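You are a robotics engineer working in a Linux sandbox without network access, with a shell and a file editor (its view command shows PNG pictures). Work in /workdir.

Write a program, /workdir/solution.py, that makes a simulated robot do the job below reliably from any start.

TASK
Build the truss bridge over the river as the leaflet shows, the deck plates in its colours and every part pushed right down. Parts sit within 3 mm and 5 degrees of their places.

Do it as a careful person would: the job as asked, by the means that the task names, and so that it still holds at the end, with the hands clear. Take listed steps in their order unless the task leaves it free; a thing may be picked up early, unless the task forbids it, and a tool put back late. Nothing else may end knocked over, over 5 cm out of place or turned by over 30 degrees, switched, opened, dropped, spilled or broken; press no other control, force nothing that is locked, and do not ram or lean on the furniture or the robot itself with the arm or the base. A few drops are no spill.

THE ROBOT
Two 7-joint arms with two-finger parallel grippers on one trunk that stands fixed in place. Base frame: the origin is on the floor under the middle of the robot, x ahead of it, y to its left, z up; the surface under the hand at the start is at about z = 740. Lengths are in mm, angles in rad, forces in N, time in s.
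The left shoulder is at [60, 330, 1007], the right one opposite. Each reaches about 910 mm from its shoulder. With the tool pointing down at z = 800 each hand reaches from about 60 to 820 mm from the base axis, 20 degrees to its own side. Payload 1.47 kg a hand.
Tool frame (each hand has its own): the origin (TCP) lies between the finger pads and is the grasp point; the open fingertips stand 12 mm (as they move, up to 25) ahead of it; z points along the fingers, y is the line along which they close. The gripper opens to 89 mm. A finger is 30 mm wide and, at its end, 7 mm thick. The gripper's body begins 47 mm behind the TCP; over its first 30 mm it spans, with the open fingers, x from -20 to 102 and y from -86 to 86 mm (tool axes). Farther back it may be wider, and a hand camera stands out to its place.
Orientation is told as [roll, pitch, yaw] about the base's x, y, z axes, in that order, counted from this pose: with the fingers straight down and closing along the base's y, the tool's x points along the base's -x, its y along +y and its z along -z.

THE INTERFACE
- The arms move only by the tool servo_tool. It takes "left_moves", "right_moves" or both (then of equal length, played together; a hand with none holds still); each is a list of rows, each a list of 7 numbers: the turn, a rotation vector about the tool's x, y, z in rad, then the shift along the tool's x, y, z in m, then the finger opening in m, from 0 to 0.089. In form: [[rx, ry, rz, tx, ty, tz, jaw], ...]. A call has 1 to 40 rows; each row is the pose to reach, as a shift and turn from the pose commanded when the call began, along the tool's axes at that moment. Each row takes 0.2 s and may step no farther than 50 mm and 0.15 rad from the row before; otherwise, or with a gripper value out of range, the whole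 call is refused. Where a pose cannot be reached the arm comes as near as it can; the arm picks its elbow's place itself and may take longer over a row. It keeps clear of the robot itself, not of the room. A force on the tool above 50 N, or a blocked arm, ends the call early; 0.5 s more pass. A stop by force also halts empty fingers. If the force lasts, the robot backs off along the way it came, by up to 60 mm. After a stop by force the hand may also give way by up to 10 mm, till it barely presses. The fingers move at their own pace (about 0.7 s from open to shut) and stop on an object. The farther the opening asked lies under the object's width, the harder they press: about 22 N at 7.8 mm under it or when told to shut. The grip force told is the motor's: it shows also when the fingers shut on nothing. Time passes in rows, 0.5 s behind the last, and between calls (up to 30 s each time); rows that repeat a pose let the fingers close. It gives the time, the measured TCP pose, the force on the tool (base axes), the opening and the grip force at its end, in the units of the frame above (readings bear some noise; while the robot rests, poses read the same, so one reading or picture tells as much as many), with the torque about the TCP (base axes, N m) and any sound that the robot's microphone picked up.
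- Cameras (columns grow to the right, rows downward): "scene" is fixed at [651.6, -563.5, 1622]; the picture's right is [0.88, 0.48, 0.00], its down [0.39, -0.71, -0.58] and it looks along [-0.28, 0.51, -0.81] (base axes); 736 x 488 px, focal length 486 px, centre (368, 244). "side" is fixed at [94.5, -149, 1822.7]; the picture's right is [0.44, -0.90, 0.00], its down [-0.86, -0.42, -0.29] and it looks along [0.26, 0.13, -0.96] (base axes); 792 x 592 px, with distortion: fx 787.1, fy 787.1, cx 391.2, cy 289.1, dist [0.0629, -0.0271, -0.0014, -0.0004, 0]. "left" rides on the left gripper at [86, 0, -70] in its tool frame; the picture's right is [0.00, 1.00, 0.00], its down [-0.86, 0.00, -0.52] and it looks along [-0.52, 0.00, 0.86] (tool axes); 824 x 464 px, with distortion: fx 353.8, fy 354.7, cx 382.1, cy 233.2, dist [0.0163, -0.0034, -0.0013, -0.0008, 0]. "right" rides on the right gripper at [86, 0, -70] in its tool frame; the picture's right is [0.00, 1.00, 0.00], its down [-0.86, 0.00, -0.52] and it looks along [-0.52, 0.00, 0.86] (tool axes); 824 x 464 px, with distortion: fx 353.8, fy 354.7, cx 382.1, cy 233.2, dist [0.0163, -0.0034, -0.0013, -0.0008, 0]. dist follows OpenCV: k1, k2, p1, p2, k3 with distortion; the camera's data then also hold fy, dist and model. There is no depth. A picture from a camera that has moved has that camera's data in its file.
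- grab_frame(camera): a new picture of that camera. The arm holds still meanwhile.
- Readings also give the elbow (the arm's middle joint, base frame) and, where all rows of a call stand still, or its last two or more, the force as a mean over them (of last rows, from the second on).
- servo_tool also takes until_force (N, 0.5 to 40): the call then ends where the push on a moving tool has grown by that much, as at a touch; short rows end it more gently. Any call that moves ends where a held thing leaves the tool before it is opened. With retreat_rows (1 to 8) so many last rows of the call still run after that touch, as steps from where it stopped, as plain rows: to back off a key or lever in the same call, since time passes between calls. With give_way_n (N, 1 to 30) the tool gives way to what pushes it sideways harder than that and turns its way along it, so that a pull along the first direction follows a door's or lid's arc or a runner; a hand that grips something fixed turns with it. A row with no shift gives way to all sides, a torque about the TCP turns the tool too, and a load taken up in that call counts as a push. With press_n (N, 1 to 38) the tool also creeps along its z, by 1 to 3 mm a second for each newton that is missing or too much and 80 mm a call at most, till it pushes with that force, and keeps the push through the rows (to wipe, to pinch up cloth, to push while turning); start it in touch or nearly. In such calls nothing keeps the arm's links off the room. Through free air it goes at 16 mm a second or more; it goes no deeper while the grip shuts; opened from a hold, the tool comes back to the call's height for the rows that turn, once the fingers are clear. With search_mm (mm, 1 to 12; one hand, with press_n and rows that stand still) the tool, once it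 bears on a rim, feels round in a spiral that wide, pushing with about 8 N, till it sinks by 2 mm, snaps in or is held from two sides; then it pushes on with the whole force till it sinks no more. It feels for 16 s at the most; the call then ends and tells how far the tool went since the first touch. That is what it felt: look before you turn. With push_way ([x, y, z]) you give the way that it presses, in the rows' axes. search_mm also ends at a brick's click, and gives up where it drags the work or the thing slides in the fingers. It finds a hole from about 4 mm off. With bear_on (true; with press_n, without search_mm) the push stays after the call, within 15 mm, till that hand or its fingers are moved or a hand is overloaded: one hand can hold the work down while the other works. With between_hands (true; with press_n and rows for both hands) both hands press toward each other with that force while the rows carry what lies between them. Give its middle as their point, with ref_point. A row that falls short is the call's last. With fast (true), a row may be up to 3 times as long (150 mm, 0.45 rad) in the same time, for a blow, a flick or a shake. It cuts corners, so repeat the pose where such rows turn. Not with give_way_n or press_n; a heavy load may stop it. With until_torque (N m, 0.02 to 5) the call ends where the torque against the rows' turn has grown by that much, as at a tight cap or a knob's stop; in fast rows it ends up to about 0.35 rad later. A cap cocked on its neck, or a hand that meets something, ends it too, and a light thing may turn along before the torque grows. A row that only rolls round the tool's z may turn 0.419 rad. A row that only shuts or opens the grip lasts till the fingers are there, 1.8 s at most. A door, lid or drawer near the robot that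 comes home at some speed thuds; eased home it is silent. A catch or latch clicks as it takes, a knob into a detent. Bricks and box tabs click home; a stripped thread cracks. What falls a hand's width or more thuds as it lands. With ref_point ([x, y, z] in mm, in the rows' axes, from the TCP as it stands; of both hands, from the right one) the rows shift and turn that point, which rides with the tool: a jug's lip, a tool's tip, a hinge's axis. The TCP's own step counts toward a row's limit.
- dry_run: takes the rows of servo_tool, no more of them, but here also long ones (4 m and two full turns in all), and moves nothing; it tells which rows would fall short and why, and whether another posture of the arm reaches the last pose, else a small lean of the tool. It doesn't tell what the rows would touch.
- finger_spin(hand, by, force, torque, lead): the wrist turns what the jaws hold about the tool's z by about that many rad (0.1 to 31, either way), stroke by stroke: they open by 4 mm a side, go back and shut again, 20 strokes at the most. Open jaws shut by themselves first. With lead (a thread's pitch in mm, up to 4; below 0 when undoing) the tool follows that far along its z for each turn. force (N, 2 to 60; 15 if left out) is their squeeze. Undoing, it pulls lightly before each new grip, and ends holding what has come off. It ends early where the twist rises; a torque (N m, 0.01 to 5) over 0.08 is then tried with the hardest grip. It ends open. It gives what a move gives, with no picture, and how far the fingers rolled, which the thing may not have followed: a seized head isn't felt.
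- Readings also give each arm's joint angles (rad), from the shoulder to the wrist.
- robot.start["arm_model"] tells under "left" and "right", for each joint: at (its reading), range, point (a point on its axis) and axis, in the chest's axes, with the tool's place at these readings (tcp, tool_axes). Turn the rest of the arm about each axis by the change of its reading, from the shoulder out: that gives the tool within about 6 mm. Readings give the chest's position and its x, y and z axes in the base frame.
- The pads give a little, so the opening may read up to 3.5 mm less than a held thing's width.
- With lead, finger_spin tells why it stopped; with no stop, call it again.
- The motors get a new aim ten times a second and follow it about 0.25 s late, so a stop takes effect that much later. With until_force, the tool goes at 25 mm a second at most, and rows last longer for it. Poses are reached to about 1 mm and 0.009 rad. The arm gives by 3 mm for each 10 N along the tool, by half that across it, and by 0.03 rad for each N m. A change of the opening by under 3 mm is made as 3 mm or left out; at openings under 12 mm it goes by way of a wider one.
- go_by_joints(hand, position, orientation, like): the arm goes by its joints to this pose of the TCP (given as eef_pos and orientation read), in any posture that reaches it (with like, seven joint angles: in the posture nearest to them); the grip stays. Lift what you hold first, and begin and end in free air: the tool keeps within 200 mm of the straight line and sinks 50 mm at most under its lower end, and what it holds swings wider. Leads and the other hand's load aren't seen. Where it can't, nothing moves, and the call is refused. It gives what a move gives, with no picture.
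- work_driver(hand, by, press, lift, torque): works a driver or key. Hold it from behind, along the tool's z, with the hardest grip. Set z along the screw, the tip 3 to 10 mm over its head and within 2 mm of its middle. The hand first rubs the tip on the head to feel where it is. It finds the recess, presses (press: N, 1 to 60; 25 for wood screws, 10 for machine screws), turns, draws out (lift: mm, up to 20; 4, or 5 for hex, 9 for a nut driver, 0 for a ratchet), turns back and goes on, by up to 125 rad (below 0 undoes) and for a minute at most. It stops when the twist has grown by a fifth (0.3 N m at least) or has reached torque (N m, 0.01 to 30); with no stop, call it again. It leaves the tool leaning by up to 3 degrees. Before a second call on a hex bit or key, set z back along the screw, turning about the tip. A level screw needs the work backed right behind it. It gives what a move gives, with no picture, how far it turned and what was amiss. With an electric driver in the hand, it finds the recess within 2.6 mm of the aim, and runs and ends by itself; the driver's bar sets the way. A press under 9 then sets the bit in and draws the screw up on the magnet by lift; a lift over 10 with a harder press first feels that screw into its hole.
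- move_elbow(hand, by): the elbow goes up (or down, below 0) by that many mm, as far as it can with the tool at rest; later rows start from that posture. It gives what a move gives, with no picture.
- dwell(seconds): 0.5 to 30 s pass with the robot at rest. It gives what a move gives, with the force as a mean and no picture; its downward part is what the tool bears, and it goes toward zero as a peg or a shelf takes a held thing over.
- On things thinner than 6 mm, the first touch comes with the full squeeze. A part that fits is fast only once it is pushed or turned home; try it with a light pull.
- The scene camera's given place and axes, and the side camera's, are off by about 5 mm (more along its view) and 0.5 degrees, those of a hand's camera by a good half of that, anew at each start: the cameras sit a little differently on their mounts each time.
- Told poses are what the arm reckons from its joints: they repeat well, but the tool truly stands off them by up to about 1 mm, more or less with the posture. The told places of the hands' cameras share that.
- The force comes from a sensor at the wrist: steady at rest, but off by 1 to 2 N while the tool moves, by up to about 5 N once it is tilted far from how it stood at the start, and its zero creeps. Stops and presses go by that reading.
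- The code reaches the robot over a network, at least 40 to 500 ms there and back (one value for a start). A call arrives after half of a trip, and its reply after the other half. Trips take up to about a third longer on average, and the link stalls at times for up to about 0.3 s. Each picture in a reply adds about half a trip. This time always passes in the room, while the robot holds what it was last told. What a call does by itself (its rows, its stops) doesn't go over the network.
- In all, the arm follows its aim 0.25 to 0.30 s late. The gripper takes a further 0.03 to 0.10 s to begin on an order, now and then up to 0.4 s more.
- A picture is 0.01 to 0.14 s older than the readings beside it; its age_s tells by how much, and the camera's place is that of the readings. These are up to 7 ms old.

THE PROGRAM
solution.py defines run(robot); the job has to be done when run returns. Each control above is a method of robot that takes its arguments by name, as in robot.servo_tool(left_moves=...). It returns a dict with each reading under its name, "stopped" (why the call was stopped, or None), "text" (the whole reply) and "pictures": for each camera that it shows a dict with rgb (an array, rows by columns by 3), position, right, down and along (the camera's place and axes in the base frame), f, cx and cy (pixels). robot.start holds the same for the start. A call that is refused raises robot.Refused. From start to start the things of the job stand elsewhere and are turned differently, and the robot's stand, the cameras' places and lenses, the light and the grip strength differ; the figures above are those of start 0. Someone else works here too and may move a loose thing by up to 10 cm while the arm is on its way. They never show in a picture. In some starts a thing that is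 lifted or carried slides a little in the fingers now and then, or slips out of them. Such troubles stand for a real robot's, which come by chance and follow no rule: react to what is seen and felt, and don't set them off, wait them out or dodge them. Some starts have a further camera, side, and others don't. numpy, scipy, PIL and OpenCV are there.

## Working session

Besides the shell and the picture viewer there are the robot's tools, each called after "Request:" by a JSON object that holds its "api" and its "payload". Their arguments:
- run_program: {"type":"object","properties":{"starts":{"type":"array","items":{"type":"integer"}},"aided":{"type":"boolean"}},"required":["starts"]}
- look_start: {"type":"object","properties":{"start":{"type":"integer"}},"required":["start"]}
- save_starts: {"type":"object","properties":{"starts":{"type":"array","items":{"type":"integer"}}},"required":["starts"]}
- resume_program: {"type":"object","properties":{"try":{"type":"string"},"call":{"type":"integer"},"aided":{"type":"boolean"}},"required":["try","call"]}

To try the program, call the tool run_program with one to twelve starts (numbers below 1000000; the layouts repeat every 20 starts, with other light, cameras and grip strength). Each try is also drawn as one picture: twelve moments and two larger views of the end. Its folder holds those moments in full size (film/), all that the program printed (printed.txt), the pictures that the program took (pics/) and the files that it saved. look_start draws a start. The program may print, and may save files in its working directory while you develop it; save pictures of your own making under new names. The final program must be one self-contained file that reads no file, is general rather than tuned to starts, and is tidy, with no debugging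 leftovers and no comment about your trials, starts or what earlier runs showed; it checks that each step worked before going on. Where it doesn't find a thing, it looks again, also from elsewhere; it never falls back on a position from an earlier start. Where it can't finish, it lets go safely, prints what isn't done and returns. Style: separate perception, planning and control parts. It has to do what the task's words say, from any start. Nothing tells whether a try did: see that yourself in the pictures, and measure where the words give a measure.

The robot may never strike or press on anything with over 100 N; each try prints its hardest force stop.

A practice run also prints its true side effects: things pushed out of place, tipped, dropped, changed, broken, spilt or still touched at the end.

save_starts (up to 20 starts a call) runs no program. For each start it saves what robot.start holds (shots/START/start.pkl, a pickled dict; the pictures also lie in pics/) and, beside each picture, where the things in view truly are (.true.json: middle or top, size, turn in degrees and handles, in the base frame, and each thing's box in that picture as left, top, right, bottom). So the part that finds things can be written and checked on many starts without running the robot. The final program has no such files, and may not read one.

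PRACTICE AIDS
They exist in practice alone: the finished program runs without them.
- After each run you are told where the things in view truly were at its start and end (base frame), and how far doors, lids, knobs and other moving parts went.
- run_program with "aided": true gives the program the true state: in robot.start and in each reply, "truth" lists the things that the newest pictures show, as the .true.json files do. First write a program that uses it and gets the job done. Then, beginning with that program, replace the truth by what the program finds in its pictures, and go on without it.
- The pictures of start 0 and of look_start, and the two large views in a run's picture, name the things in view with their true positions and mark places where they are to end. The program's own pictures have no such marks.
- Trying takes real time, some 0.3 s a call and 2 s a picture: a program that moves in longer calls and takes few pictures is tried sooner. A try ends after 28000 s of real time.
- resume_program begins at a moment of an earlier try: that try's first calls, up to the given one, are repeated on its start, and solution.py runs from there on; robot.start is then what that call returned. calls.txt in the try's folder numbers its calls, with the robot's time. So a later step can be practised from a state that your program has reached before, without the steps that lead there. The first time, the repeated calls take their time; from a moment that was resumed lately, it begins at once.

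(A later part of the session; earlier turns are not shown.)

Request:
{"api": "run_program", "payload": {"starts": [101,112], "aided": true}}

```text
start 101: the program ran to its end; ended at 1515 s after 724 calls; force stops 0; side effects: none; picture: runs/009_start101/film.png
truly, at the start (base frame, mm): bridge pier middle [374.0, 345.0, 780.0], turned -176.0 degrees; bridge pier middle [282.0, -210.0, 780.0], turned 149.0 degrees; pegged girder middle [269.0, 10.0, 760.0], turned -90.0 degrees; deck plate middle [429.0, -379.0, 753.0], turned 115.0 degrees; deck plate middle [305.0, 345.0, 756.0], turned -90.0 degrees; deck plate middle [443.0, 342.0, 756.0], turned -151.0 degrees; deck plate middle [560.0, -305.0, 753.0], turned -126.0 degrees; deck plate middle [337.0, -334.0, 756.0], turned 59.0 degrees; deck plate middle [586.0, 287.0, 745.0], turned 70.0 degrees; side truss middle [473.0, 10.0, 798.0], turned -90.0 degrees; side truss middle [523.0, 10.0, 798.0], turned -90.0 degrees; notched tie middle [346.0, 237.0, 759.0], turned 107.0 degrees; notched tie middle [320.0, 277.0, 759.0], turned -90.0 degrees; notched tie middle [370.0, -221.0, 759.0], turned 38.0 degrees; river base middle [370.0, 10.0, 758.0], turned -90.0 degrees; bridge project board middle [395.0, 10.0, 752.0], turned -90.0 degrees
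truly, at the end (base frame, mm): bridge pier middle [370.0, 115.0, 785.0], turned 90.0 degrees; bridge pier middle [369.0, -95.0, 785.0], turned 90.0 degrees; pegged girder middle [370.0, 9.0, 814.0], turned 90.0 degrees; deck plate middle [429.0, -379.0, 753.0], turned 115.0 degrees; deck plate middle [371.0, 75.0, 820.0], turned 89.0 degrees; deck plate middle [370.0, 31.0, 820.0], turned 90.0 degrees; deck plate middle [370.0, -13.0, 820.0], turned 89.0 degrees; deck plate middle [337.0, -334.0, 756.0], turned 59.0 degrees; deck plate middle [586.0, 287.0, 745.0], turned 70.0 degrees; side truss middle [473.0, 10.0, 798.0], turned -90.0 degrees; side truss middle [523.0, 10.0, 798.0], turned -90.0 degrees; notched tie middle [346.0, 237.0, 759.0], turned 107.0 degrees; notched tie middle [320.0, 277.0, 759.0], turned -90.0 degrees; notched tie middle [370.0, -221.0, 759.0], turned 38.0 degrees; red plug middle [496.0, -519.0, 747.0], turned -1.0 degrees; green plug middle [466.0, -619.0, 747.0], turned -1.0 degrees
te was found.
603 No sure way to take the plate was found.
623 No sure way to take the plate was found.
642 No sure way to take the plate was found.
662 No sure way to take the plate was found.
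681 No sure way to take the plate was found.
700 No sure way to take the plate was found.
720 No sure way to take the plate was found.
739 No sure way to take the plate was found.
758 No sure way to take the plate was found.
778 No sure way to take the plate was found.
797 No sure way to take the plate was found.
816 No sure way to take the plate was found.
836 No sure way to take the plate was found.
855 No sure way to take the plate was found.
874 No sure way to take the plate was found.
893 No sure way to take the plate was found.
913 No sure way to take the plate was found.
932 No sure way to take the plate was found.
952 No sure way to take the plate was found.
971 No sure way to take the plate was found.
990 No sure way to take the plate was found.
1010 No sure way to take the plate was found.
1029 No sure way to take the plate was found.
1048 No sure way to take the plate was found.
1068 No sure way to take the plate was found.
1087 No sure way to take the plate was found.
1107 No sure way to take the plate was found.
1126 No sure way to take the plate was found.
1146 No sure way to take the plate was found.
1165 No sure way to take the plate was found.
1184 No sure way to take the plate was found.
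1203 No sure way to take the plate was found.
1223 No sure way to take the plate was found.
1242 No sure way to take the plate was found.
1262 No sure way to take the plate was found.
1281 No sure way to take the plate was found.
1300 No sure way to take the plate was found.
1320 No sure way to take the plate was found.
1339 No sure way to take the plate was found.
1358 No sure way to take the plate was found.
1378 No sure way to take the plate was found.
1397 No sure way to take the plate was found.
1416 No sure way to take the plate was found.
1436 No sure way to take the plate was found.
1455 No sure way to take the plate was found.
1474 No sure way to take the plate was found.
1494 No sure way to take the plate was found.
1513 No sure way to take the plate was found.
1515 Not done: the yellow plate at (66, 0) on the base, the red plate at (-110, 0) on the base, the red plate at (110, 0) on the base, the truss at (0, -31) on the base, the truss at (0, 31) on the base, the tie at (-75, 0) on the base, the tie at (75, 0) on the base, the tie at (0, 0) on the base

start 112: the program ran to its end; ended at 536 s after 289 calls; force stops 0; side effects: bridge girder is still touched; picture: runs/009_start112/film.png
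truly, at the start (base frame, mm): bridge pier middle [480.0, 205.0, 780.0], turned -84.0 degrees; bridge pier middle [546.0, -266.0, 781.0], turned 52.0 degrees; pegged girder middle [319.0, 10.0, 760.0], turned -90.0 degrees; deck plate middle [419.0, -440.0, 745.0], turned 44.0 degrees; deck plate middle [329.0, 347.0, 756.0], turned -169.0 degrees; deck plate middle [422.0, 377.0, 756.0], turned 175.0 degrees; deck plate middle [584.0, -362.0, 756.0], turned -13.0 degrees; deck plate middle [381.0, -271.0, 756.0], turned 93.0 degrees; deck plate middle [584.0, 293.0, 756.0], turned -22.0 degrees; side truss middle [523.0, 10.0, 798.0], turned -90.0 degrees; side truss middle [573.0, 10.0, 798.0], turned -90.0 degrees; notched tie middle [377.0, 216.0, 759.0], turned -60.0 degrees; notched tie middle [347.0, 286.0, 759.0], turned -81.0 degrees; notched tie middle [292.0, -177.0, 759.0], turned 47.0 degrees; river base middle [420.0, 10.0, 758.0], turned -90.0 degrees; bridge project board middle [445.0, 10.0, 752.0], turned -90.0 degrees
truly, at the end (base frame, mm): bridge pier middle [420.0, 114.0, 785.0], turned -90.0 degrees; bridge pier middle [420.0, -96.0, 785.0], turned -90.0 degrees; pegged girder middle [340.0, 425.0, 988.0], turned -90.0 degrees; deck plate middle [419.0, -440.0, 745.0], turned 44.0 degrees; deck plate middle [329.0, 347.0, 756.0], turned -169.0 degrees; deck plate middle [422.0, 377.0, 756.0], turned 175.0 degrees; deck plate middle [584.0, -362.0, 756.0], turned -13.0 degrees; deck plate middle [381.0, -271.0, 756.0], turned 93.0 degrees; deck plate middle [584.0, 293.0, 756.0], turned -22.0 degrees; side truss middle [523.0, 10.0, 798.0], turned -90.0 degrees; side truss middle [573.0, 10.0, 798.0], turned -90.0 degrees; notched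 tie middle [377.0, 216.0, 759.0], turned -60.0 degrees; notched tie middle [347.0, 286.0, 759.0], turned -81.0 degrees; notched tie middle [292.0, -177.0, 759.0], turned 47.0 degrees; red plug middle [546.0, -519.0, 747.0], turned -1.0 degrees; green plug middle [516.0, -619.0, 747.0], turned -1.0 degrees
he girder does not sit in the fingers as it should.
379 The girder does not sit in the fingers as it should.
383 The girder does not sit in the fingers as it should.
388 The girder does not sit in the fingers as it should.
392 The girder does not sit in the fingers as it should.
397 The girder does not sit in the fingers as it should.
402 The girder does not sit in the fingers as it should.
406 The girder does not sit in the fingers as it should.
411 The girder does not sit in the fingers as it should.
415 The girder does not sit in the fingers as it should.
420 The girder does not sit in the fingers as it should.
424 The girder does not sit in the fingers as it should.
429 The girder does not sit in the fingers as it should.
433 The girder does not sit in the fingers as it should.
438 The girder does not sit in the fingers as it should.
442 The girder does not sit in the fingers as it should.
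446 The girder does not sit in the fingers as it should.
451 The girder does not sit in the fingers as it should.
455 The girder does not sit in the fingers as it should.
460 The girder does not sit in the fingers as it should.
464 The girder does not sit in the fingers as it should.
469 The girder does not sit in the fingers as it should.
473 The girder does not sit in the fingers as it should.
478 The girder does not sit in the fingers as it should.
482 The girder does not sit in the fingers as it should.
487 The girder does not sit in the fingers as it should.
491 The girder does not sit in the fingers as it should.
496 The girder does not sit in the fingers as it should.
500 The girder does not sit in the fingers as it should.
504 The girder does not sit in the fingers as it should.
509 The girder does not sit in the fingers as it should.
514 The girder does not sit in the fingers as it should.
518 The girder does not sit in the fingers as it should.
522 The girder does not sit in the fingers as it should.
527 The girder does not sit in the fingers as it should.
531 The girder does not sit in the fingers as it should.
536 Not done: the girder at (0, 0) on the base, the blue plate at (-22, 0) on the base, the blue plate at (22, 0) on the base, the yellow plate at (-66, 0) on the base, the yellow plate at (66, 0) on the base, the red plate at (-110, 0) on the base, the red plate at (110, 0) on the base, the truss at (0, -31) on the base, the truss at (0, 31) on the base, the tie at (-75, 0) on the base, the tie at (75, 0) on the base, the tie at (0, 0) on the base
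```

```bash
cd /workdir && head -130 runs/009_start101/out.txt | cut -c1-210
```

```text
  10.7 #7    TXT left joints allow a turn about the tool's z of: [0.698, -5.411]
  14.0 #9    TXT left joints allow a turn about the tool's z of: [2.269, -3.84]
  17.3 #11    TXT left joints allow a turn about the tool's z of: [3.84, -2.269]
  20.5 #13    TXT left joints allow a turn about the tool's z of: [5.411, -0.698]
  22.2 #15    TXT left joints allow a turn about the tool's z of: [5.411, -0.698]
  22.2 #15 cal left [369.    9.2 757.4] [-3.3  0.8  1.3] [-0.1 -0.3 -0. ] [0.07000000029802322, -0.1599999964237213]
  36.0 #22    TXT right joints allow a turn about the tool's z of: [5.411, -0.698]
  39.3 #24    TXT right joints allow a turn about the tool's z of: [3.84, -2.269]
  42.6 #26    TXT right joints allow a turn about the tool's z of: [2.269, -3.84]
  45.9 #28    TXT right joints allow a turn about the tool's z of: [0.698, -5.411]
  47.6 #30    TXT right joints allow a turn about the tool's z of: [0.698, -5.411]
  47.6 #30 cal right [369.5   9.1 757.4] [ 0.8 -4.3  0.6] [-0.7 -0.  -0.1] [0.07000000029802322, -0.1599999964237213]
  57.7 #35 leaflet ['red', 'yellow', 'blue', 'blue', 'yellow', 'red'] [654.7  -6.5 871.2]
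  57.7 #35   confirm True 0.65 wood truss at [472.4  11.5 796.4] tilt 0.0 | err [-0.6  1.5 -1.6] truetilt 0
  57.7 #35   candidates plate blue False 1s [('0.88', [441.0, 341.0, 755.0]), ('0.84', [560.0, -305.0, 753.0]), ('0.84', [560.0, -305.0, 753.0]), ('0.38', [489.0, 567.0, 744.0]), ('0.37', [500.0, 497.0, 744.0])
  57.7 #35   candidates plate yellow False 0s [('0.87', [303.0, 345.0, 755.0]), ('0.86', [336.0, -334.0, 755.0])]
  57.7 #35   candidates plate red False 1s [('0.94', [584.0, 287.0, 744.0]), ('0.84', [429.0, -379.0, 752.0]), ('0.64', [428.0, -377.0, 755.0]), ('0.39', [668.0, -493.0, 744.0]), ('0.37', [672.0, -490.0, 744.0]
  57.7 #35   candidates girder wood False 6s [('0.78', [267.0, 9.0, 755.0]), ('0.54', [267.0, -35.0, 755.0]), ('0.52', [267.0, 53.0, 755.0]), ('0.44', [267.0, -17.0, 755.0]), ('0.43', [267.0, -40.0, 755.0]), ('
  57.7 #35   candidates pier wood False 10s [('0.79', [281.0, -210.0, 779.0]), ('0.74', [372.0, 345.0, 779.0]), ('0.62', [281.0, -210.0, 779.0]), ('0.62', [372.0, 345.0, 779.0]), ('0.42', [294.0, -189.0, 779.0]
  57.7 #35   candidates tie wood False 9s [('0.88', [344.0, 237.0, 758.0]), ('0.80', [369.0, -221.0, 758.0]), ('0.77', [318.0, 277.0, 758.0]), ('0.72', [344.0, 237.0, 758.0]), ('0.69', [369.0, -221.0, 758.0]), 
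  57.7 #35   known wood truss at [472.4  11.5 796.4] tilt 0.0 | err [-0.6  1.5 -1.6] truetilt 0
  57.7 #35   known wood truss at [522.3   9.1 797.4] tilt 0.1 | err [-0.7 -0.9 -0.6] truetilt 0
  57.7 #35   known blue plate at [441.3 341.5 755.4] tilt 0.0 | err [-1.7 -0.5 -0.6] truetilt 0
  57.7 #35   known blue plate at [ 560.2 -305.   752.6] tilt 16.0 | err [ 0.2  0.  -0.4] truetilt 15
  57.7 #35   known yellow plate at [303.2 344.6 755.4] tilt 0.0 | err [-1.8 -0.4 -0.6] truetilt 0
  57.7 #35   known yellow plate at [ 336.3 -334.4  755.4] tilt 0.0 | err [-0.7 -0.4 -0.6] truetilt 0
  57.7 #35   known red plate at [584.3 286.8 744.4] tilt 0.0 | err [-1.7 -0.2 -0.6] truetilt 0
  57.7 #35   known red plate at [ 429.2 -379.3  752.2] tilt 17.5 | err [ 0.2 -0.3 -0.8] truetilt 17
  57.7 #35   known wood girder at [267.2   9.5 759.4] tilt 0.0 | err [-1.8 -0.5 -0.6] truetilt 0
  57.7 #35   known wood pier at [ 281.  -210.2  779.4] tilt 0.0 | err [-1.  -0.2 -0.6] truetilt 0
  57.7 #35   known wood pier at [372.1 344.7 779.4] tilt 0.0 | err [-1.9 -0.3 -0.6] truetilt 0
  57.7 #35   known wood tie at [344.1 236.5 758.4] tilt 0.0 | err [-1.9 -0.5 -0.6] truetilt 0
  57.7 #35   known wood tie at [ 369.4 -221.2  758.4] tilt 0.0 | err [-0.6 -0.2 -0.6] truetilt 0
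  57.7 #35   known wood tie at [318.1 276.7 758.4] tilt 0.0 | err [-1.9 -0.3 -0.6] truetilt 0
  57.7 #35 Move right wood pier at [ 281.  -210.2  779.4] tilt 0.0 | err [-1.  -0.2 -0.6] truetilt 0 pick [ 281.  -210.2  805. ] [-0.0, 0.0, -1.0] jaw 50 the pier at (105, 0) on the base
  90.5 #36    TXT right joints allow a turn about the tool's z of: [4.538, -3.491]
  90.5 #37   confirm True 0.72 wood pier at [ 282.9 -208.7  779.4] tilt 0.0 | err [ 0.9  1.3 -0.6] truetilt 0
  91.8 #38    TXT right joints allow a turn about the tool's z of: [4.538, -3.316]
  94.5 #39    TXT right joints allow a turn about the tool's z of: [2.269, -3.316]
  96.2 #40    TXT right joints allow a turn about the tool's z of: [2.269, -3.316]
  96.2 #41   follow True 0.65 wood pier at [ 283.8 -208.9  779.5] tilt 0.7 | err [ 0.8  1.1 -0.5] truetilt 0
  98.1 #42    TXT right joints allow a turn about the tool's z of: [4.014, -3.316]
  98.1 #42   picked 32.1 28.2 to [369.3 -95.9 784.2]
  99.3 #43    TXT right hand out of reach, approached as far as the arm can: row 1
  99.3 #43    elbow [-0.03, -0.65, 0.63, 2.94, 0.5, 0.82, -0.89] [0.26, -0.57, 0.28, 2.96, 0.22, 0.75, -0.68]
 102.8 #44    TXT right joints allow a turn about the tool's z of: [2.443, -3.665]
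 102.8 #45   follow True 0.73 wood pier at [370.3 -96.7 813.5] tilt 0.3 | err [ 2.3 -0.7 -0.5] truetilt 1
 102.8 #45    seated None base at [369.    9.1 757.3] tilt 0.0 | err [-1.  -0.9 -0.7] truetilt 0
 104.5 #46    TXT right joints allow a turn about the tool's z of: [3.142, -3.665]
 106.3 #47    TXT right joints allow a turn about the tool's z of: [2.269, -3.665]
 106.3 #47   lowered 9.0 F [0.8, -0.1, 0.1] off [ 0.6 -0.1  9. ] [-0.1  0.2 -0. ]
 108.8 #48    STOP stopped in row 3 (right hand): it sank and bears again, or is held from two sides; the commanded pose is now the measured one
 108.8 #48    TXT right joints allow a turn about the tool's z of: [2.269, -3.665]
 108.8 #48    TXT the right tool went since the first touch: [-0.2, -0.4, -7.4]
 108.8 #48   pressed {'search_mm': 3} [ 1.4  0.2 -9.3] F [1.2, 0.1, 0.9]
 110.1 #49    TXT right joints allow a turn about the tool's z of: [2.269, -3.665]
 110.1 #49   pressed {} [0.1 0.1 0. ] F [-3.2, -2.9, 11.5]
 110.1 #50   follow True 0.73 wood pier at [371.7 -95.7 784.6] tilt 0.8 | err [ 2.7 -0.7 -0.4] truetilt 0
 110.1 #50   seats True [[2.3, 0.1, 0.7], [2.3, 0.3, 0.0]]
 112.8 #51    TXT right joints allow a turn about the tool's z of: [2.269, -3.665]
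 114.7 #52    TXT right joints allow a turn about the tool's z of: [3.142, -3.665]
 114.7 #53   follow True 0.73 wood pier at [370.1 -95.7 784. ] tilt 0.9 | err [ 1.1 -0.7 -1. ] truetilt 0
 114.7 #53   seats True [[0.7, 0.2, 0.2], [0.7, 0.3, -0.6]]
 114.7 #53    seated wood pier at [370.2 -95.7 784.3] tilt 0.0 | err [ 1.2 -0.7 -0.7] truetilt 0
 114.7 #53 Move left wood pier at [372.1 344.7 779.4] tilt 0.0 | err [-1.9 -0.3 -0.6] truetilt 0 pick [372.1 344.7 805. ] [-0.0, 0.0, -1.0] jaw 50 the pier at (-105, 0) on the base
 116.0 #54    TXT right hand out of reach, approached as far as the arm can: row 1
 116.0 #54    elbow [0.02, -0.19, 0.63, 2.46, 0.14, 0.84, 0.54] [0.02, -0.19, 0.63, 2.46, 0.14, 0.85, 0.54]
 119.7 #55    TXT right joints allow a turn about the tool's z of: [6.283, -2.618]
 121.6 #56    TXT left joints allow a turn about the tool's z of: [2.443, -5.411]
 121.6 #57   confirm True 0.78 wood pier at [372.7 344.4 779.4] tilt 0.0 | err [-1.3 -0.6 -0.6] truetilt 0
 123.3 #58    TXT left joints allow a turn about the tool's z of: [1.571, -5.411]
 126.0 #59    TXT left joints allow a turn about the tool's z of: [1.571, -5.411]
 127.5 #60    TXT left joints allow a turn about the tool's z of: [1.571, -5.411]
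 127.5 #61   follow True 0.75 wood pier at [372.3 344.3 779.4] tilt 0.6 | err [-0.7 -0.7 -0.6] truetilt 1
 129.4 #62    TXT left joints allow a turn about the tool's z of: [1.571, -5.411]
 129.4 #62   picked 32.1 27.6 to [368.8 114.1 784.3]
 133.9 #63    TXT left joints allow a turn about the tool's z of: [0.524, -6.283]
 133.9 #64   follow True 0.78 wood pier at [368.5 113.1 813.8] tilt 0.2 | err [-0.5 -0.9 -1.2] truetilt 0
 133.9 #64    seated None base at [368.    9.5 757.4] tilt 0.0 | err [-1.  -0.5 -0.6] truetilt 0
 135.6 #65    TXT left joints allow a turn about the tool's z of: [0.524, -5.585]
 138.4 #66    TXT left joints allow a turn about the tool's z of: [0.524, -5.585]
 138.4 #66   lowered -0.2 F [-0.3, 0.6, 0.6] off [-0.   0.4 -0.2] [-0.1 -0.  -0.1]
 139.6 #67    TXT left joints allow a turn about the tool's z of: [0.524, -5.585]
 139.6 #67   pressed {} [ 0.2 -0.3 -0.2] F [-3.8, 2.4, 9.9]
 139.6 #68   follow True 0.76 wood pier at [368.7 114.  783.8] tilt 0.2 | err [-1.3 -1.  -1.2] truetilt 0
 139.6 #68   seats True [[0.5, -0.4, -0.6], [0.5, -0.4, -0.5]]
 141.9 #69    TXT left joints allow a turn about the tool's z of: [0.524, -5.585]
 143.8 #70    TXT left joints allow a turn about the tool's z of: [0.524, -6.283]
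 143.8 #71   follow True 0.80 wood pier at [368.2 114.5 783.8] tilt 0.2 | err [-0.8 -0.5 -1.2] truetilt 0
 143.8 #71   seats True [[0.1, 0.1, -0.6], [0.1, 0.0, -0.5]]
 143.8 #71    seated wood pier at [368.1 114.5 784.1] tilt 0.0 | err [-0.9 -0.5 -0.9] truetilt 0
 143.8 #71 Move left wood girder at [267.2   9.5 759.4] tilt 0.0 | err [-1.8 -0.5 -0.6] truetilt 0 pick [267.2   9.5 775.3] [-0.0, -0.0, -1.0] jaw 64 the girder at (0, 0) on the base
 147.7 #72    TXT left joints allow a turn about the tool's z of: [2.443, -4.363]
 147.7 #73   confirm True 0.85 wood girder at [268.3   9.  759.4] tilt 0.0 | err [-0.7 -1.  -0.6] truetilt 0
 149.1 #74    TXT left joints allow a turn about the tool's z of: [2.443, -4.363]
 151.7 #75    TXT left joints allow a turn about the tool's z of: [3.316, -3.491]
 153.2 #76    TXT left joints allow a turn about the tool's z of: [3.316, -3.491]
 153.2 #77   follow False 0.35 wood girder at [268.3   9.  759.4] tilt 0.0 | err [  0.3 -72.   -0.6] truetilt 0
 155.2 #78    TXT left joints allow a turn about the tool's z of: [3.316, -3.491]
 155.2 #78 PRINT The fingers did not close on the girder.
 156.7 #79    TXT left joints allow a turn about the tool's z of: [2.443, -4.363]
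 156.7 #79 Move left wood girder at [268.3   9.  759.4] tilt 0.0 | err [  0.3 -72.   -0.6] truetilt 0 pick [268.3   9.  775.3] [0.0, 0.0, -1.0] jaw 64 the girder at (0, 0) on the base
 157.7 #80    TXT left hand out of reach, approached as far as the arm can: row 1
 157.7 #80    elbow [0.26, -0.05, 0.74, 2.54, 0.06, 0.64, -0.62] [0.25, -0.05, 0.74, 2.54, 0.06, 0.64, -0.62]
 163.0 #81    TXT left joints allow a turn about the tool's z of: [5.236, -1.396]
 164.3 #82    TXT left joints allow a turn about the tool's z of: [5.585, -1.222]
 164.3 #83   confirm False 0.33 wood girder at [268.3   9.  759.4] tilt 0.0 | err [  0.3 -72.   -0.6] truetilt 0
 164.3 #83 PRINT The girder is no longer where it was.
 165.7 #84    TXT left hand out of reach, approached as far as the arm can: row 1
 165.7 #84    elbow [-0.21, -0.29, 1.2, 2.5, 0.39, 0.79, 2.27] [-0.06, -0.22, 1.06, 2.51, 0.27, 0.76, 2.36]
 170.8 #85    TXT left joints allow a turn about the tool's z of: [3.316, -4.363]
 172.3 #86    TXT left joints allow a turn about the tool's z of: [2.967, -4.887]
 175.8 #88    TXT left joints allow a turn about the tool's z of: [0.349, -5.585]
 181.2 #90    TXT left joints allow a turn about the tool's z of: [4.189, -3.142]
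 182.4 #91    TXT left joints allow a turn about the tool's z of: [4.538, -2.967]
 182.4 #92   confirm True 0.79 wood tie at [344.8 236.5 758.4] tilt 0.0 | err [-1.2 -0.5 -0.6] truetilt 0
 182.4 #92   confirm True 0.75 wood tie at [318.6 276.9 758.4] tilt 0.0 | err [-1.4 -0.1 -0.6] truetilt 0
 182.4 #92   candidates girder wood False 5s [('0.87', [267.0, 80.0, 755.0]), ('0.66', [267.0, 124.0, 755.0]), ('0.61', [267.0, 36.0, 755.0]), ('0.51', [267.0, 106.0, 755.0]), ('0.50', [267.0, 58.0, 755.0]), ('
 182.4 #92   known wood truss at [472.4  11.5 796.4] tilt 0.0 | err [-0.6  1.5 -1.6] truetilt 0
 182.4 #92   known wood truss at [522.3   9.1 797.4] tilt 0.1 | err [-0.7 -0.9 -0.6] truetilt 0
 182.4 #92   known blue plate at [441.8 341.3 755.4] tilt 0.0 | err [-1.2 -0.7 -0.6] truetilt 0
 182.4 #92   known blue plate at [ 560.2 -305.   752.6] tilt 16.0 | err [ 0.2  0.  -0.4] truetilt 15
 182.4 #92   known yellow plate at [303.5 344.6 755.4] tilt 0.0 | err [-1.5 -0.4 -0.6] truetilt 0
 182.4 #92   known yellow plate at [ 336.3 -334.4  755.4] tilt 0.0 | err [-0.7 -0.4 -0.6] truetilt 0
 182.4 #92   known red plate at [584.3 286.8 744.4] tilt 0.0 | err [-1.7 -0.2 -0.6] truetilt 0
 182.4 #92   known red plate at [ 429.2 -379.3  752.2] tilt 17.5 | err [ 0.2 -0.3 -0.8] truetilt 17
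 182.4 #92   known wood tie at [344.8 236.5 758.4] tilt 0.0 | err [-1.2 -0.5 -0.6] truetilt 0
 182.4 #92   known wood tie at [ 370.8 -219.4  758.4] tilt 0.0 | err [ 0.8  1.6 -0.6] truetilt 0
 182.4 #92   known wood tie at [318.6 276.9 758.4] tilt 0.0 | err [-1.4 -0.1 -0.6] truetilt 0
 182.4 #92   known wood girder at [266.8  80.3 759.4] tilt 0.0 | err [-1.2 -0.7 -0.6] truetilt 0
```

```bash
cd /workdir && sed -n 28,85p runs/009_start112/out.txt | cut -c1-210; tail -1 runs/009_start112/out.txt
```

```text
  69.4 #35   known wood girder at [318.3   9.4 759.5] tilt 0.0 | err [-0.7 -0.6 -0.5] truetilt 0
  69.4 #35   known wood pier at [479.2 205.1 779.5] tilt 0.0 | err [-0.8  0.1 -0.5] truetilt 0
  69.4 #35   known wood pier at [ 544.4 -267.6  783.2] tilt 2.9 | err [-1.6 -1.6  2.2] truetilt 3
  69.4 #35   known wood tie at [376.2 215.9 758.5] tilt 0.0 | err [-0.8 -0.1 -0.5] truetilt 0
  69.4 #35   known wood tie at [345.8 286.  758.5] tilt 0.0 | err [-1.2  0.  -0.5] truetilt 0
  69.4 #35   known wood tie at [ 292.  -176.6  758.5] tilt 0.0 | err [ 0.   0.4 -0.5] truetilt 0
  69.4 #35 Move left wood pier at [479.2 205.1 779.5] tilt 0.0 | err [-0.8  0.1 -0.5] truetilt 0 pick [479.2 205.1 805.2] [0.0, -0.0, -1.0] jaw 50 the pier at (-105, 0) on the base
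 103.4 #36    TXT left joints allow a turn about the tool's z of: [3.316, -2.618]
 103.4 #37   confirm True 0.70 wood pier at [479.  205.3 779.5] tilt 0.0 | err [-1.   0.3 -0.5] truetilt 0
 105.5 #38    TXT left joints allow a turn about the tool's z of: [4.189, -2.618]
 108.5 #39    TXT left joints allow a turn about the tool's z of: [4.189, -2.618]
 110.5 #40    TXT left joints allow a turn about the tool's z of: [4.189, -2.618]
 110.5 #41   follow True 0.72 wood pier at [478.5 205.8 779.3] tilt 0.0 | err [-1.5 -0.2 -0.7] truetilt 0
 113.0 #42    TXT left joints allow a turn about the tool's z of: [4.189, -2.618]
 113.0 #42   picked 32.0 23.2 to [418.9 114.6 784.5]
 114.3 #43    TXT left hand out of reach, approached as far as the arm can: row 1
 114.3 #43    elbow [-0.48, 0.14, 0.77, 2.34, -0.16, 0.71, 0.51] [-0.48, 0.14, 0.77, 2.34, -0.16, 0.71, 0.51]
 117.2 #44    TXT left joints allow a turn about the tool's z of: [4.363, -2.443]
 117.2 #45   follow True 0.78 wood pier at [419.7 115.1 813.2] tilt 0.2 | err [-1.3  0.1 -0.8] truetilt 0
 117.2 #45    seated None base at [419.4  10.  757.6] tilt 0.0 | err [-0.6  0.  -0.4] truetilt 0
 119.7 #46    TXT left joints allow a turn about the tool's z of: [4.363, -2.443]
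 122.2 #47    TXT left joints allow a turn about the tool's z of: [4.363, -2.443]
 122.2 #47   lowered 6.2 F [-0.4, -0.1, -0.8] off [-0.5  0.5  6.2] [ 0.2 -0.1 -0.1]
 139.9 #48    TXT left joints allow a turn about the tool's z of: [4.363, -2.443]
 139.9 #48    TXT the left tool went since the first touch: [-0.5, -0.9, -1.0]
 139.9 #48   pressed {'search_mm': 3} [ 0.3 -1.6 -7.5] F [1.7, 3.2, 5.8]
 141.6 #49    TXT left joints allow a turn about the tool's z of: [4.363, -2.443]
 141.6 #49   pressed {} [-0.2  0.  -0.1] F [1.0, 3.4, 10.9]
 141.6 #50   follow True 0.78 wood pier at [419.1 113.9 784. ] tilt 0.1 | err [-0.9 -0.1 -1. ] truetilt 0
 141.6 #50   seats True [[0.0, -1.0, -0.6], [0.0, -1.2, -0.6]]
 145.0 #51    TXT left joints allow a turn about the tool's z of: [4.363, -2.443]
 147.2 #52    TXT left joints allow a turn about the tool's z of: [3.491, -3.316]
 147.2 #53   follow True 0.77 wood pier at [418.9 114.1 783.7] tilt 0.1 | err [-1.1  0.1 -1.3] truetilt 0
 147.2 #53   seats True [[-0.1, -0.8, -0.9], [-0.1, -1.0, -0.9]]
 147.2 #53    seated wood pier at [419.1 114.1 784. ] tilt 0.0 | err [-0.9  0.1 -1. ] truetilt 0
 147.2 #53 Move right wood pier at [ 544.4 -267.6  783.2] tilt 2.9 | err [-1.6 -1.6  2.2] truetilt 3 pick [ 544.1 -268.8  808.9] [0.01, 0.05, -1.0] jaw 50 the pier at (105, 0) on the base
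 149.2 #54    TXT left hand out of reach, approached as far as the arm can: row 1
 149.2 #54    elbow [-0.29, -0.11, 0.83, 2.38, 0.09, 0.82, 0.48] [-0.29, -0.11, 0.83, 2.38, 0.09, 0.82, 0.48]
 153.2 #55    TXT left joints allow a turn about the tool's z of: [2.618, -6.283]
 157.9 #56    TXT right joints allow a turn about the tool's z of: [2.269, -4.538]
 157.9 #57   confirm True 0.68 wood pier at [ 546.7 -267.8  779.8] tilt 3.0 | err [ 0.7 -1.8 -1.2] truetilt 3
 160.2 #58    TXT right joints allow a turn about the tool's z of: [2.269, -4.538]
 163.2 #59    TXT right joints allow a turn about the tool's z of: [2.443, -4.538]
 165.1 #60    TXT right joints allow a turn about the tool's z of: [2.443, -4.538]
 165.1 #61   follow True 0.72 wood pier at [ 546.6 -269.3  780.1] tilt 3.5 | err [ 1.6 -1.3 -0.9] truetilt 4
 167.7 #62    TXT right joints allow a turn about the tool's z of: [2.269, -4.538]
 167.7 #62   picked 32.0 23.3 to [419.7 -95.  784.7]
 168.9 #63    TXT right hand out of reach, approached as far as the arm can: row 1
 168.9 #63    elbow [-0.33, 0.28, 0.45, 2.13, -0.1, 0.76, 0.83] [-0.33, 0.28, 0.45, 2.13, -0.1, 0.76, 0.83]
 174.9 #64    TXT right joints allow a turn about the tool's z of: [4.887, -1.047]
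 177.7 #65    TXT right joints allow a turn about the tool's z of: [5.585, -1.222]
 177.7 #66   follow True 0.57 wood pier at [419.6 -97.6 813.6] tilt 0.2 | err [-3.4 -1.6 -1.4] truetilt 1
 177.7 #66    seated None base at [419.2   8.1 758. ] tilt 0.0 | err [-0.8 -0.9 -0. ] truetilt 0
 180.2 #67    TXT right joints allow a turn about the tool's z of: [5.585, -1.222]
 182.3 #68    TXT right joints allow a turn about the tool's z of: [5.585, -1.222]
 182.3 #68   lowered 7.1 F [-0.4, 0.5, -0.5] off [-0.  -0.5  7.1] [ 0.1 -0.1  0.1]
 185.6 #69    STOP stopped in row 3 (right hand): it sank and bears again, or is held from two sides; the commanded pose is now the measured one
 185.6 #69    TXT right joints allow a turn about the tool's z of: [5.585, -1.222]
 535.9 #289 cpu 66
```

```bash
cd /workdir && grep -v -E "joints allow|elbow|out of reach|known" runs/009_start101/out.txt | sed -n 56,135p | cut -c1-200
```

```text
 206.6 #103    seated wood pier at [368.  -95.8 784.2] tilt 0.0 | err [-1.  -0.8 -0.8] truetilt 0
 211.0 #105   lowered 0.3 F [-0.7, 0.0, -0.3] off [ 0.2 -0.3  0.3] [-0.3 -0.1  0.3]
 212.2 #106   pressed {} [ 0.5 -0.4 -0.1] F [-2.2, 2.7, 10.1]
 212.2 #107   follow True 0.73 wood girder at [368.8   8.8 813.4] tilt 0.3 | err [-1.2 -0.2 -0.6] truetilt 0
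 212.2 #107   seats True [[0.1, -0.7, -0.4], [0.9, -0.7, 0.7]]
 216.4 #110   follow True 0.67 wood girder at [368.7   9.  813.6] tilt 0.2 | err [-1.3  0.  -0.4] truetilt 0
 216.4 #110   seats True [[0.0, -0.5, 0.0], [0.7, -0.5, 0.6]]
 216.4 #110    seated wood girder at [368.7   9.  813.7] tilt 0.1 | err [-1.3  0.  -0.3] truetilt 0
 216.4 #110 Move left blue plate at [441.8 341.3 755.4] tilt 0.0 | err [-1.2 -0.7 -0.6] truetilt 0 pick [441.8 341.3 775.7] [0.0, -0.0, -1.0] jaw 60 the blue plate at (-22, 0) on the base
 220.0 #112   confirm True 0.85 blue plate at [441.7 341.9 755.4] tilt 0.0 | err [-1.3 -0.1 -0.6] truetilt 0
 225.7 #116   follow True 0.82 blue plate at [441.2 339.4 754.4] tilt 0.4 | err [ 0.2 -1.6 -1.6] truetilt 0
 227.4 #117   picked 42.1 27.4 to [368.7  31.  819.7]
 232.8 #119   follow True 0.78 blue plate at [369.2  29.5 850.6] tilt 0.4 | err [-0.8 -0.5 -0.4] truetilt 1
 232.8 #119    seated wood girder at [369.2   8.2 813.8] tilt 0.0 | err [-0.8 -0.8 -0.2] truetilt 0
 237.6 #121   lowered -0.3 F [-0.5, 0.1, 0.7] off [ 0.5  0.1 -0.3] [ 0.  -0.1 -0.3]
 238.8 #122   pressed {} [ 0.2 -0.5 -0.5] F [-3.3, 3.4, 12.0]
 238.8 #123   follow True 0.79 blue plate at [370.   30.  819.1] tilt 0.1 | err [-1.  -1.  -0.9] truetilt 0
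 238.8 #123   seats True [[0.8, -0.2, -0.7], [0.8, -0.3, -0.7]]
 242.9 #126   follow True 0.89 blue plate at [369.9  30.  818.6] tilt 0.8 | err [-1.1 -1.  -1.4] truetilt 0
 242.9 #126   seats True [[0.6, -0.2, -1.1], [0.6, -0.2, -1.5]]
 242.9 #126    seated blue plate at [370.1  30.1 819.1] tilt 0.0 | err [-0.9 -0.9 -0.9] truetilt 0
 242.9 #126 Move right blue plate at [ 560.2 -305.   752.6] tilt 16.0 | err [ 0.2  0.  -0.4] truetilt 15 pick [ 565.6 -304.8  771.3] [-0.27, -0.01, -0.96] jaw 68 the blue plate at (22, 0) on the base
 254.7 #130   confirm True 0.83 blue plate at [ 559.  -306.9  752.4] tilt 15.3 | err [-1.  -1.9 -0.6] truetilt 15
 260.4 #134   follow True 0.70 blue plate at [ 558.5 -307.3  752.6] tilt 15.3 | err [-1.5 -2.3 -1.4] truetilt 15
 262.2 #135   picked 50.0 27.5 to [369.2 -13.8 819.8]
 270.6 #138   follow True 0.66 blue plate at [370.8 -15.6 850.4] tilt 1.0 | err [-0.2  1.4 -0.6] truetilt 0
 270.6 #138    seated wood girder at [370.4   8.3 813.1] tilt 0.0 | err [ 0.4 -0.7 -0.9] truetilt 0
 274.6 #140   lowered 8.6 F [0.1, -0.7, 1.2] off [1.  0.1 8.6] [ 0.1  0.4 -0.2]
 279.5 #141    STOP stopped in row 3 (right hand): it sank and bears again, or is held from two sides; the commanded pose is now the measured one
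 279.5 #141    TXT the right tool went since the first touch: [-3.4, 2.1, -7.9]
 279.5 #141   pressed {'search_mm': 3} [-3.1  1.9 -8.1] F [0.1, -0.7, 1.3]
 280.7 #142   pressed {} [ 0.5  0.6 -0.3] F [-2.9, -3.7, 11.5]
 280.7 #143   follow True 0.78 blue plate at [368.7 -10.1 819.7] tilt 0.3 | err [-0.3  1.9 -0.3] truetilt 0
 280.7 #143   seats False [[-1.7, 3.6, 0.6], [-1.7, 3.6, 0.5]]
 283.2 #145   follow True 0.69 blue plate at [370.4 -15.6 846.1] tilt 1.4 | err [0.4 1.4 0.1] truetilt 1
 283.2 #145    seated wood girder at [369.8   8.4 813.2] tilt 0.0 | err [ 1.8 -0.6 -0.8] truetilt 0
 287.9 #147   lowered 0.5 F [0.5, 0.4, 1.8] off [-0.1  1.7  0.5] [ 0.7  0.4 -0. ]
 289.1 #148   pressed {} [ 0.   0.  -0.1] F [-1.7, -1.5, 11.0]
 289.1 #149   follow True 0.81 blue plate at [369.6 -11.4 819.8] tilt 0.4 | err [ 0.6  1.6 -0.2] truetilt 0
 289.1 #149   seats True [[0.1, 2.2, 0.7], [0.1, 2.2, 0.5]]
 293.2 #152   follow True 0.76 blue plate at [369.1 -11.8 820.1] tilt 0.3 | err [0.1 1.2 0.1] truetilt 0
 293.2 #152   seats True [[-0.4, 1.7, 0.9], [-0.4, 1.8, 0.8]]
 293.2 #152    seated blue plate at [369.1 -12.1 819.6] tilt 0.0 | err [ 0.1  0.9 -0.4] truetilt 0
 293.2 #152 Move left yellow plate at [303.5 344.6 755.4] tilt 0.0 | err [-1.5 -0.4 -0.6] truetilt 0 pick [303.5 344.6 774.8] [-0.0, 0.0, -1.0] jaw 68 the yellow plate at (-66, 0) on the base
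 297.4 #153 PRINT The right hand did not get where it was to go.
 297.4 #153 Move left yellow plate at [303.5 344.6 755.4] tilt 0.0 | err [-1.5 -0.4 -0.6] truetilt 0 pick [303.5 344.6 774.8] [-0.0, 0.0, -1.0] jaw 68 the yellow plate at (-66, 0) on the base
 301.3 #156   confirm True 0.90 yellow plate at [304.  344.2 755.4] tilt 0.0 | err [-1.  -0.8 -0.6] truetilt 0
 306.9 #160   follow True 0.63 yellow plate at [302.8 344.7 754.7] tilt 0.3 | err [-0.2 -0.3 -1.3] truetilt 0
 308.7 #161   picked 50.0 27.8 to [370.5  74.4 819.2]
 315.9 #164   follow True 0.69 yellow plate at [369.2  73.6 850.1] tilt 0.6 | err [-0.8 -0.4 -0.9] truetilt 0
 315.9 #164    seated wood girder at [368.9   8.9 813.6] tilt 0.0 | err [-0.1 -0.1 -0.4] truetilt 0
 320.5 #166   lowered -0.5 F [-0.1, -0.3, 0.4] off [ 0.   0.  -0.5] [-0.   0.4 -0.3]
 321.8 #167   pressed {} [ 0.3 -0.4 -0.4] F [-4.1, 2.1, 10.2]
 321.8 #168   follow True 0.73 yellow plate at [369.9  74.7 819.3] tilt 0.4 | err [-1.1 -0.3 -0.7] truetilt 0
 321.8 #168   seats True [[-0.0, -0.1, -0.3], [-0.0, -0.2, -0.3]]
 326.2 #171   follow True 0.93 yellow plate at [369.9  75.1 819.8] tilt 0.6 | err [-1.1  0.1 -0.2] truetilt 0
 326.2 #171   seats True [[-0.0, 0.3, 0.2], [-0.0, 0.1, 0.1]]
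 326.2 #171    seated yellow plate at [369.9  75.2 819.7] tilt 0.0 | err [-1.1  0.2 -0.3] truetilt 0
 326.2 #171 Move right yellow plate at [ 336.3 -334.4  755.4] tilt 0.0 | err [-0.7 -0.4 -0.6] truetilt 0 pick [ 336.3 -334.4  774.8] [-0.0, -0.0, -1.0] jaw 68 the yellow plate at (66, 0) on the base
 336.6 #176   confirm True 0.84 yellow plate at [ 338.2 -333.9  755.4] tilt 0.0 | err [ 1.2  0.1 -0.6] truetilt 0
 343.1 #179   confirm True 0.84 yellow plate at [ 336.1 -336.2  755.4] tilt 0.0 | err [-0.9 -2.2 -0.6] truetilt 0
 350.7 #183   confirm True 0.83 yellow plate at [ 338.1 -334.   755.4] tilt 0.0 | err [ 1.1 -0.  -0.6] truetilt 0
 350.7 #183 PRINT No sure way to take the plate was found.
 350.7 #183 Move right yellow plate at [ 338.1 -334.   755.4] tilt 0.0 | err [ 1.1 -0.  -0.6] truetilt 0 pick [ 338.1 -334.   774.8] [-0.0, -0.0, -1.0] jaw 68 the yellow plate at (66, 0) on the base
 357.1 #186   confirm True 0.82 yellow plate at [ 336.1 -336.4  755.4] tilt 0.0 | err [-0.9 -2.4 -0.6] truetilt 0
 363.6 #189   confirm True 0.83 yellow plate at [ 338.4 -333.3  755.4] tilt 0.0 | err [ 1.4  0.7 -0.6] truetilt 0
 370.0 #192   confirm True 0.83 yellow plate at [ 336.3 -336.5  755.4] tilt 0.0 | err [-0.7 -2.5 -0.6] truetilt 0
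 370.0 #192 PRINT No sure way to take the plate was found.
 370.0 #192 Move right yellow plate at [ 336.3 -336.5  755.4] tilt 0.0 | err [-0.7 -2.5 -0.6] truetilt 0 pick [ 336.3 -336.5  774.8] [-0.0, -0.0, -1.0] jaw 68 the yellow plate at (66, 0) on the base
 376.5 #195   confirm True 0.82 yellow plate at [ 338.  -333.7  755.4] tilt 0.0 | err [ 1.   0.3 -0.6] truetilt 0
 382.9 #198   confirm True 0.84 yellow plate at [ 335.9 -336.5  755.4] tilt 0.0 | err [-1.1 -2.5 -0.6] truetilt 0
 389.4 #201   confirm True 0.80 yellow plate at [ 338.1 -333.5  755.4] tilt 0.0 | err [ 1.1  0.5 -0.6] truetilt 0
 389.4 #201 PRINT No sure way to take the plate was found.
 389.4 #201 Move right yellow plate at [ 338.1 -333.5  755.4] tilt 0.0 | err [ 1.1  0.5 -0.6] truetilt 0 pick [ 338.1 -333.5  774.8] [-0.0, 0.0, -1.0] jaw 68 the yellow plate at (66, 0) on the base
 395.8 #204   confirm True 0.85 yellow plate at [ 336.4 -336.2  755.4] tilt 0.0 | err [-0.6 -2.2 -0.6] truetilt 0
 402.3 #207   confirm True 0.84 yellow plate at [ 338.2 -333.3  755.4] tilt 0.0 | err [ 1.2  0.7 -0.6] truetilt 0
 408.7 #210   confirm True 0.85 yellow plate at [ 336.1 -336.5  755.4] tilt 0.0 | err [-0.9 -2.5 -0.6] truetilt 0
 408.7 #210 PRINT No sure way to take the plate was found.
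 408.7 #210 Move right yellow plate at [ 336.1 -336.5  755.4] tilt 0.0 | err [-0.9 -2.5 -0.6] truetilt 0 pick [ 336.1 -336.5  774.8] [0.0, 0.0, -1.0] jaw 68 the yellow plate at (66, 0) on the base
 415.1 #213   confirm True 0.84 yellow plate at [ 338.2 -333.5  755.4] tilt 0.0 | err [ 1.2  0.5 -0.6] truetilt 0
```

```bash
cd /workdir && grep -v -E "joints allow|elbow|out of reach|known" runs/009_start112/out.txt | sed -n '1,2p;33,75p' | cut -c1-200
```

```text
  27.2 #15 cal left [419.2   9.9 757.5] [ 1.6 -2.4  0.4] [ 0.1  0.1 -0.1] [0.12999999523162842, -0.18000000715255737]
  57.4 #30 cal right [418.6   9.2 757.5] [-3.  -2.9  1.4] [-0.6  0.1  0.1] [0.09000000357627869, -0.1599999964237213]
 185.6 #69    TXT the right tool went since the first touch: [-2.2, 0.0, -8.4]
 185.6 #69   pressed {'search_mm': 3} [-2.1  0.5 -8.6] F [0.5, 0.6, 1.3]
 187.1 #70   pressed {} [ 0.1  0.1 -0.1] F [-3.7, -2.1, 11.2]
 187.1 #71   follow True 0.66 wood pier at [416.7 -97.1 784. ] tilt 0.8 | err [-3.3 -1.1 -1. ] truetilt 0
 187.1 #71   seats True [[-1.8, -0.2, -1.2], [-1.8, -0.2, -0.6]]
 192.6 #74   follow True 0.72 wood pier at [417.  -97.3 783.9] tilt 0.7 | err [-3.  -1.3 -1.1] truetilt 0
 192.6 #74   seats True [[-1.5, -0.4, -1.4], [-1.5, -0.5, -0.8]]
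 192.6 #74    seated wood pier at [417.  -97.3 784. ] tilt 0.0 | err [-3.  -1.3 -1. ] truetilt 0
 192.6 #74 Move left wood girder at [318.3   9.4 759.5] tilt 0.0 | err [-0.7 -0.6 -0.5] truetilt 0 pick [318.3   9.4 775.4] [-0.0, -0.0, -1.0] jaw 64 the girder at (0, 0) on the base
 202.7 #78   confirm True 0.71 wood girder at [318.   10.2 759.5] tilt 0.0 | err [-1.   0.2 -0.5] truetilt 0
 209.8 #82   follow True 0.75 wood girder at [316.4  10.  759.7] tilt 0.3 | err [-0.6  0.  -0.3] truetilt 0
 212.3 #83   picked 46.0 22.4 to [418.    8.4 809. ]
 221.3 #87   follow False 0.50 wood girder at [417.9   8.6 843.3] tilt 0.1 | err [ 0.9  0.6 -0.7] truetilt 0
 221.3 #87 PRINT The girder does not sit in the fingers as it should.
 231.0 #90 PRINT The left hand did not get where it was to go.
 234.9 #93   follow False 0.52 wood girder at [600.2 428.4 781.9] tilt 0.4 | err [-0.8 -0.6 -1.1] truetilt 6
 234.9 #93 PRINT The girder does not sit in the fingers as it should.
 239.8 #96   follow False 0.46 wood girder at [599.5 429.4 781.7] tilt 0.3 | err [-0.5 -0.6 -0.3] truetilt 8
 239.8 #96 PRINT The girder does not sit in the fingers as it should.
 244.6 #99   follow False 0.42 wood girder at [599.2 428.4 781.4] tilt 0.1 | err [-0.8 -0.6 -0.6] truetilt 10
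 244.6 #99 PRINT The girder does not sit in the fingers as it should.
 249.3 #102   follow False 0.46 wood girder at [599.8 429.1 781.4] tilt 0.1 | err [-1.2 -0.9 -1.6] truetilt 11
 249.3 #102 PRINT The girder does not sit in the fingers as it should.
 254.2 #105   follow False 0.41 wood girder at [599.2 428.3 780.5] tilt 0.1 | err [-0.8 -0.7 -1.5] truetilt 13
 254.2 #105 PRINT The girder does not sit in the fingers as it should.
 259.0 #108   follow False 0.40 wood girder at [600.2 428.4 780.5] tilt 0.1 | err [-0.8 -0.6 -1.5] truetilt 13
 259.0 #108 PRINT The girder does not sit in the fingers as it should.
 263.8 #111   follow False 0.39 wood girder at [599.5 428.6 780.1] tilt 0.2 | err [-0.5 -0.4 -1.9] truetilt 14
 263.8 #111 PRINT The girder does not sit in the fingers as it should.
 268.8 #114   follow False 0.39 wood girder at [599.3 429.8 779.7] tilt 0.1 | err [-0.7 -0.2 -2.3] truetilt 14
 268.8 #114 PRINT The girder does not sit in the fingers as it should.
 273.7 #117   follow False 0.41 wood girder at [598.6 429.9 780. ] tilt 0.2 | err [-1.4 -0.1 -2. ] truetilt 14
 273.7 #117 PRINT The girder does not sit in the fingers as it should.
 278.6 #120   follow False 0.35 wood girder at [599.1 430.1 779.5] tilt 0.2 | err [-0.9  0.1 -2.5] truetilt 14
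 278.6 #120 PRINT The girder does not sit in the fingers as it should.
 283.1 #123   follow False 0.38 wood girder at [599.4 430.  779.8] tilt 0.2 | err [-0.6 -0.  -2.2] truetilt 14
 283.1 #123 PRINT The girder does not sit in the fingers as it should.
 287.9 #126   follow False 0.36 wood girder at [599.5 429.6 779.4] tilt 0.3 | err [-0.5 -0.4 -2.6] truetilt 14
 287.9 #126 PRINT The girder does not sit in the fingers as it should.
 292.4 #129   follow False 0.36 wood girder at [599.5 429.6 779.3] tilt 0.3 | err [ 0.5  0.6 -2.7] truetilt 14
 292.4 #129 PRINT The girder does not sit in the fingers as it should.
 296.8 #132   follow False 0.38 wood girder at [599.3 429.5 779.5] tilt 0.3 | err [-0.7  0.5 -2.5] truetilt 14
 296.8 #132 PRINT The girder does not sit in the fingers as it should.
```

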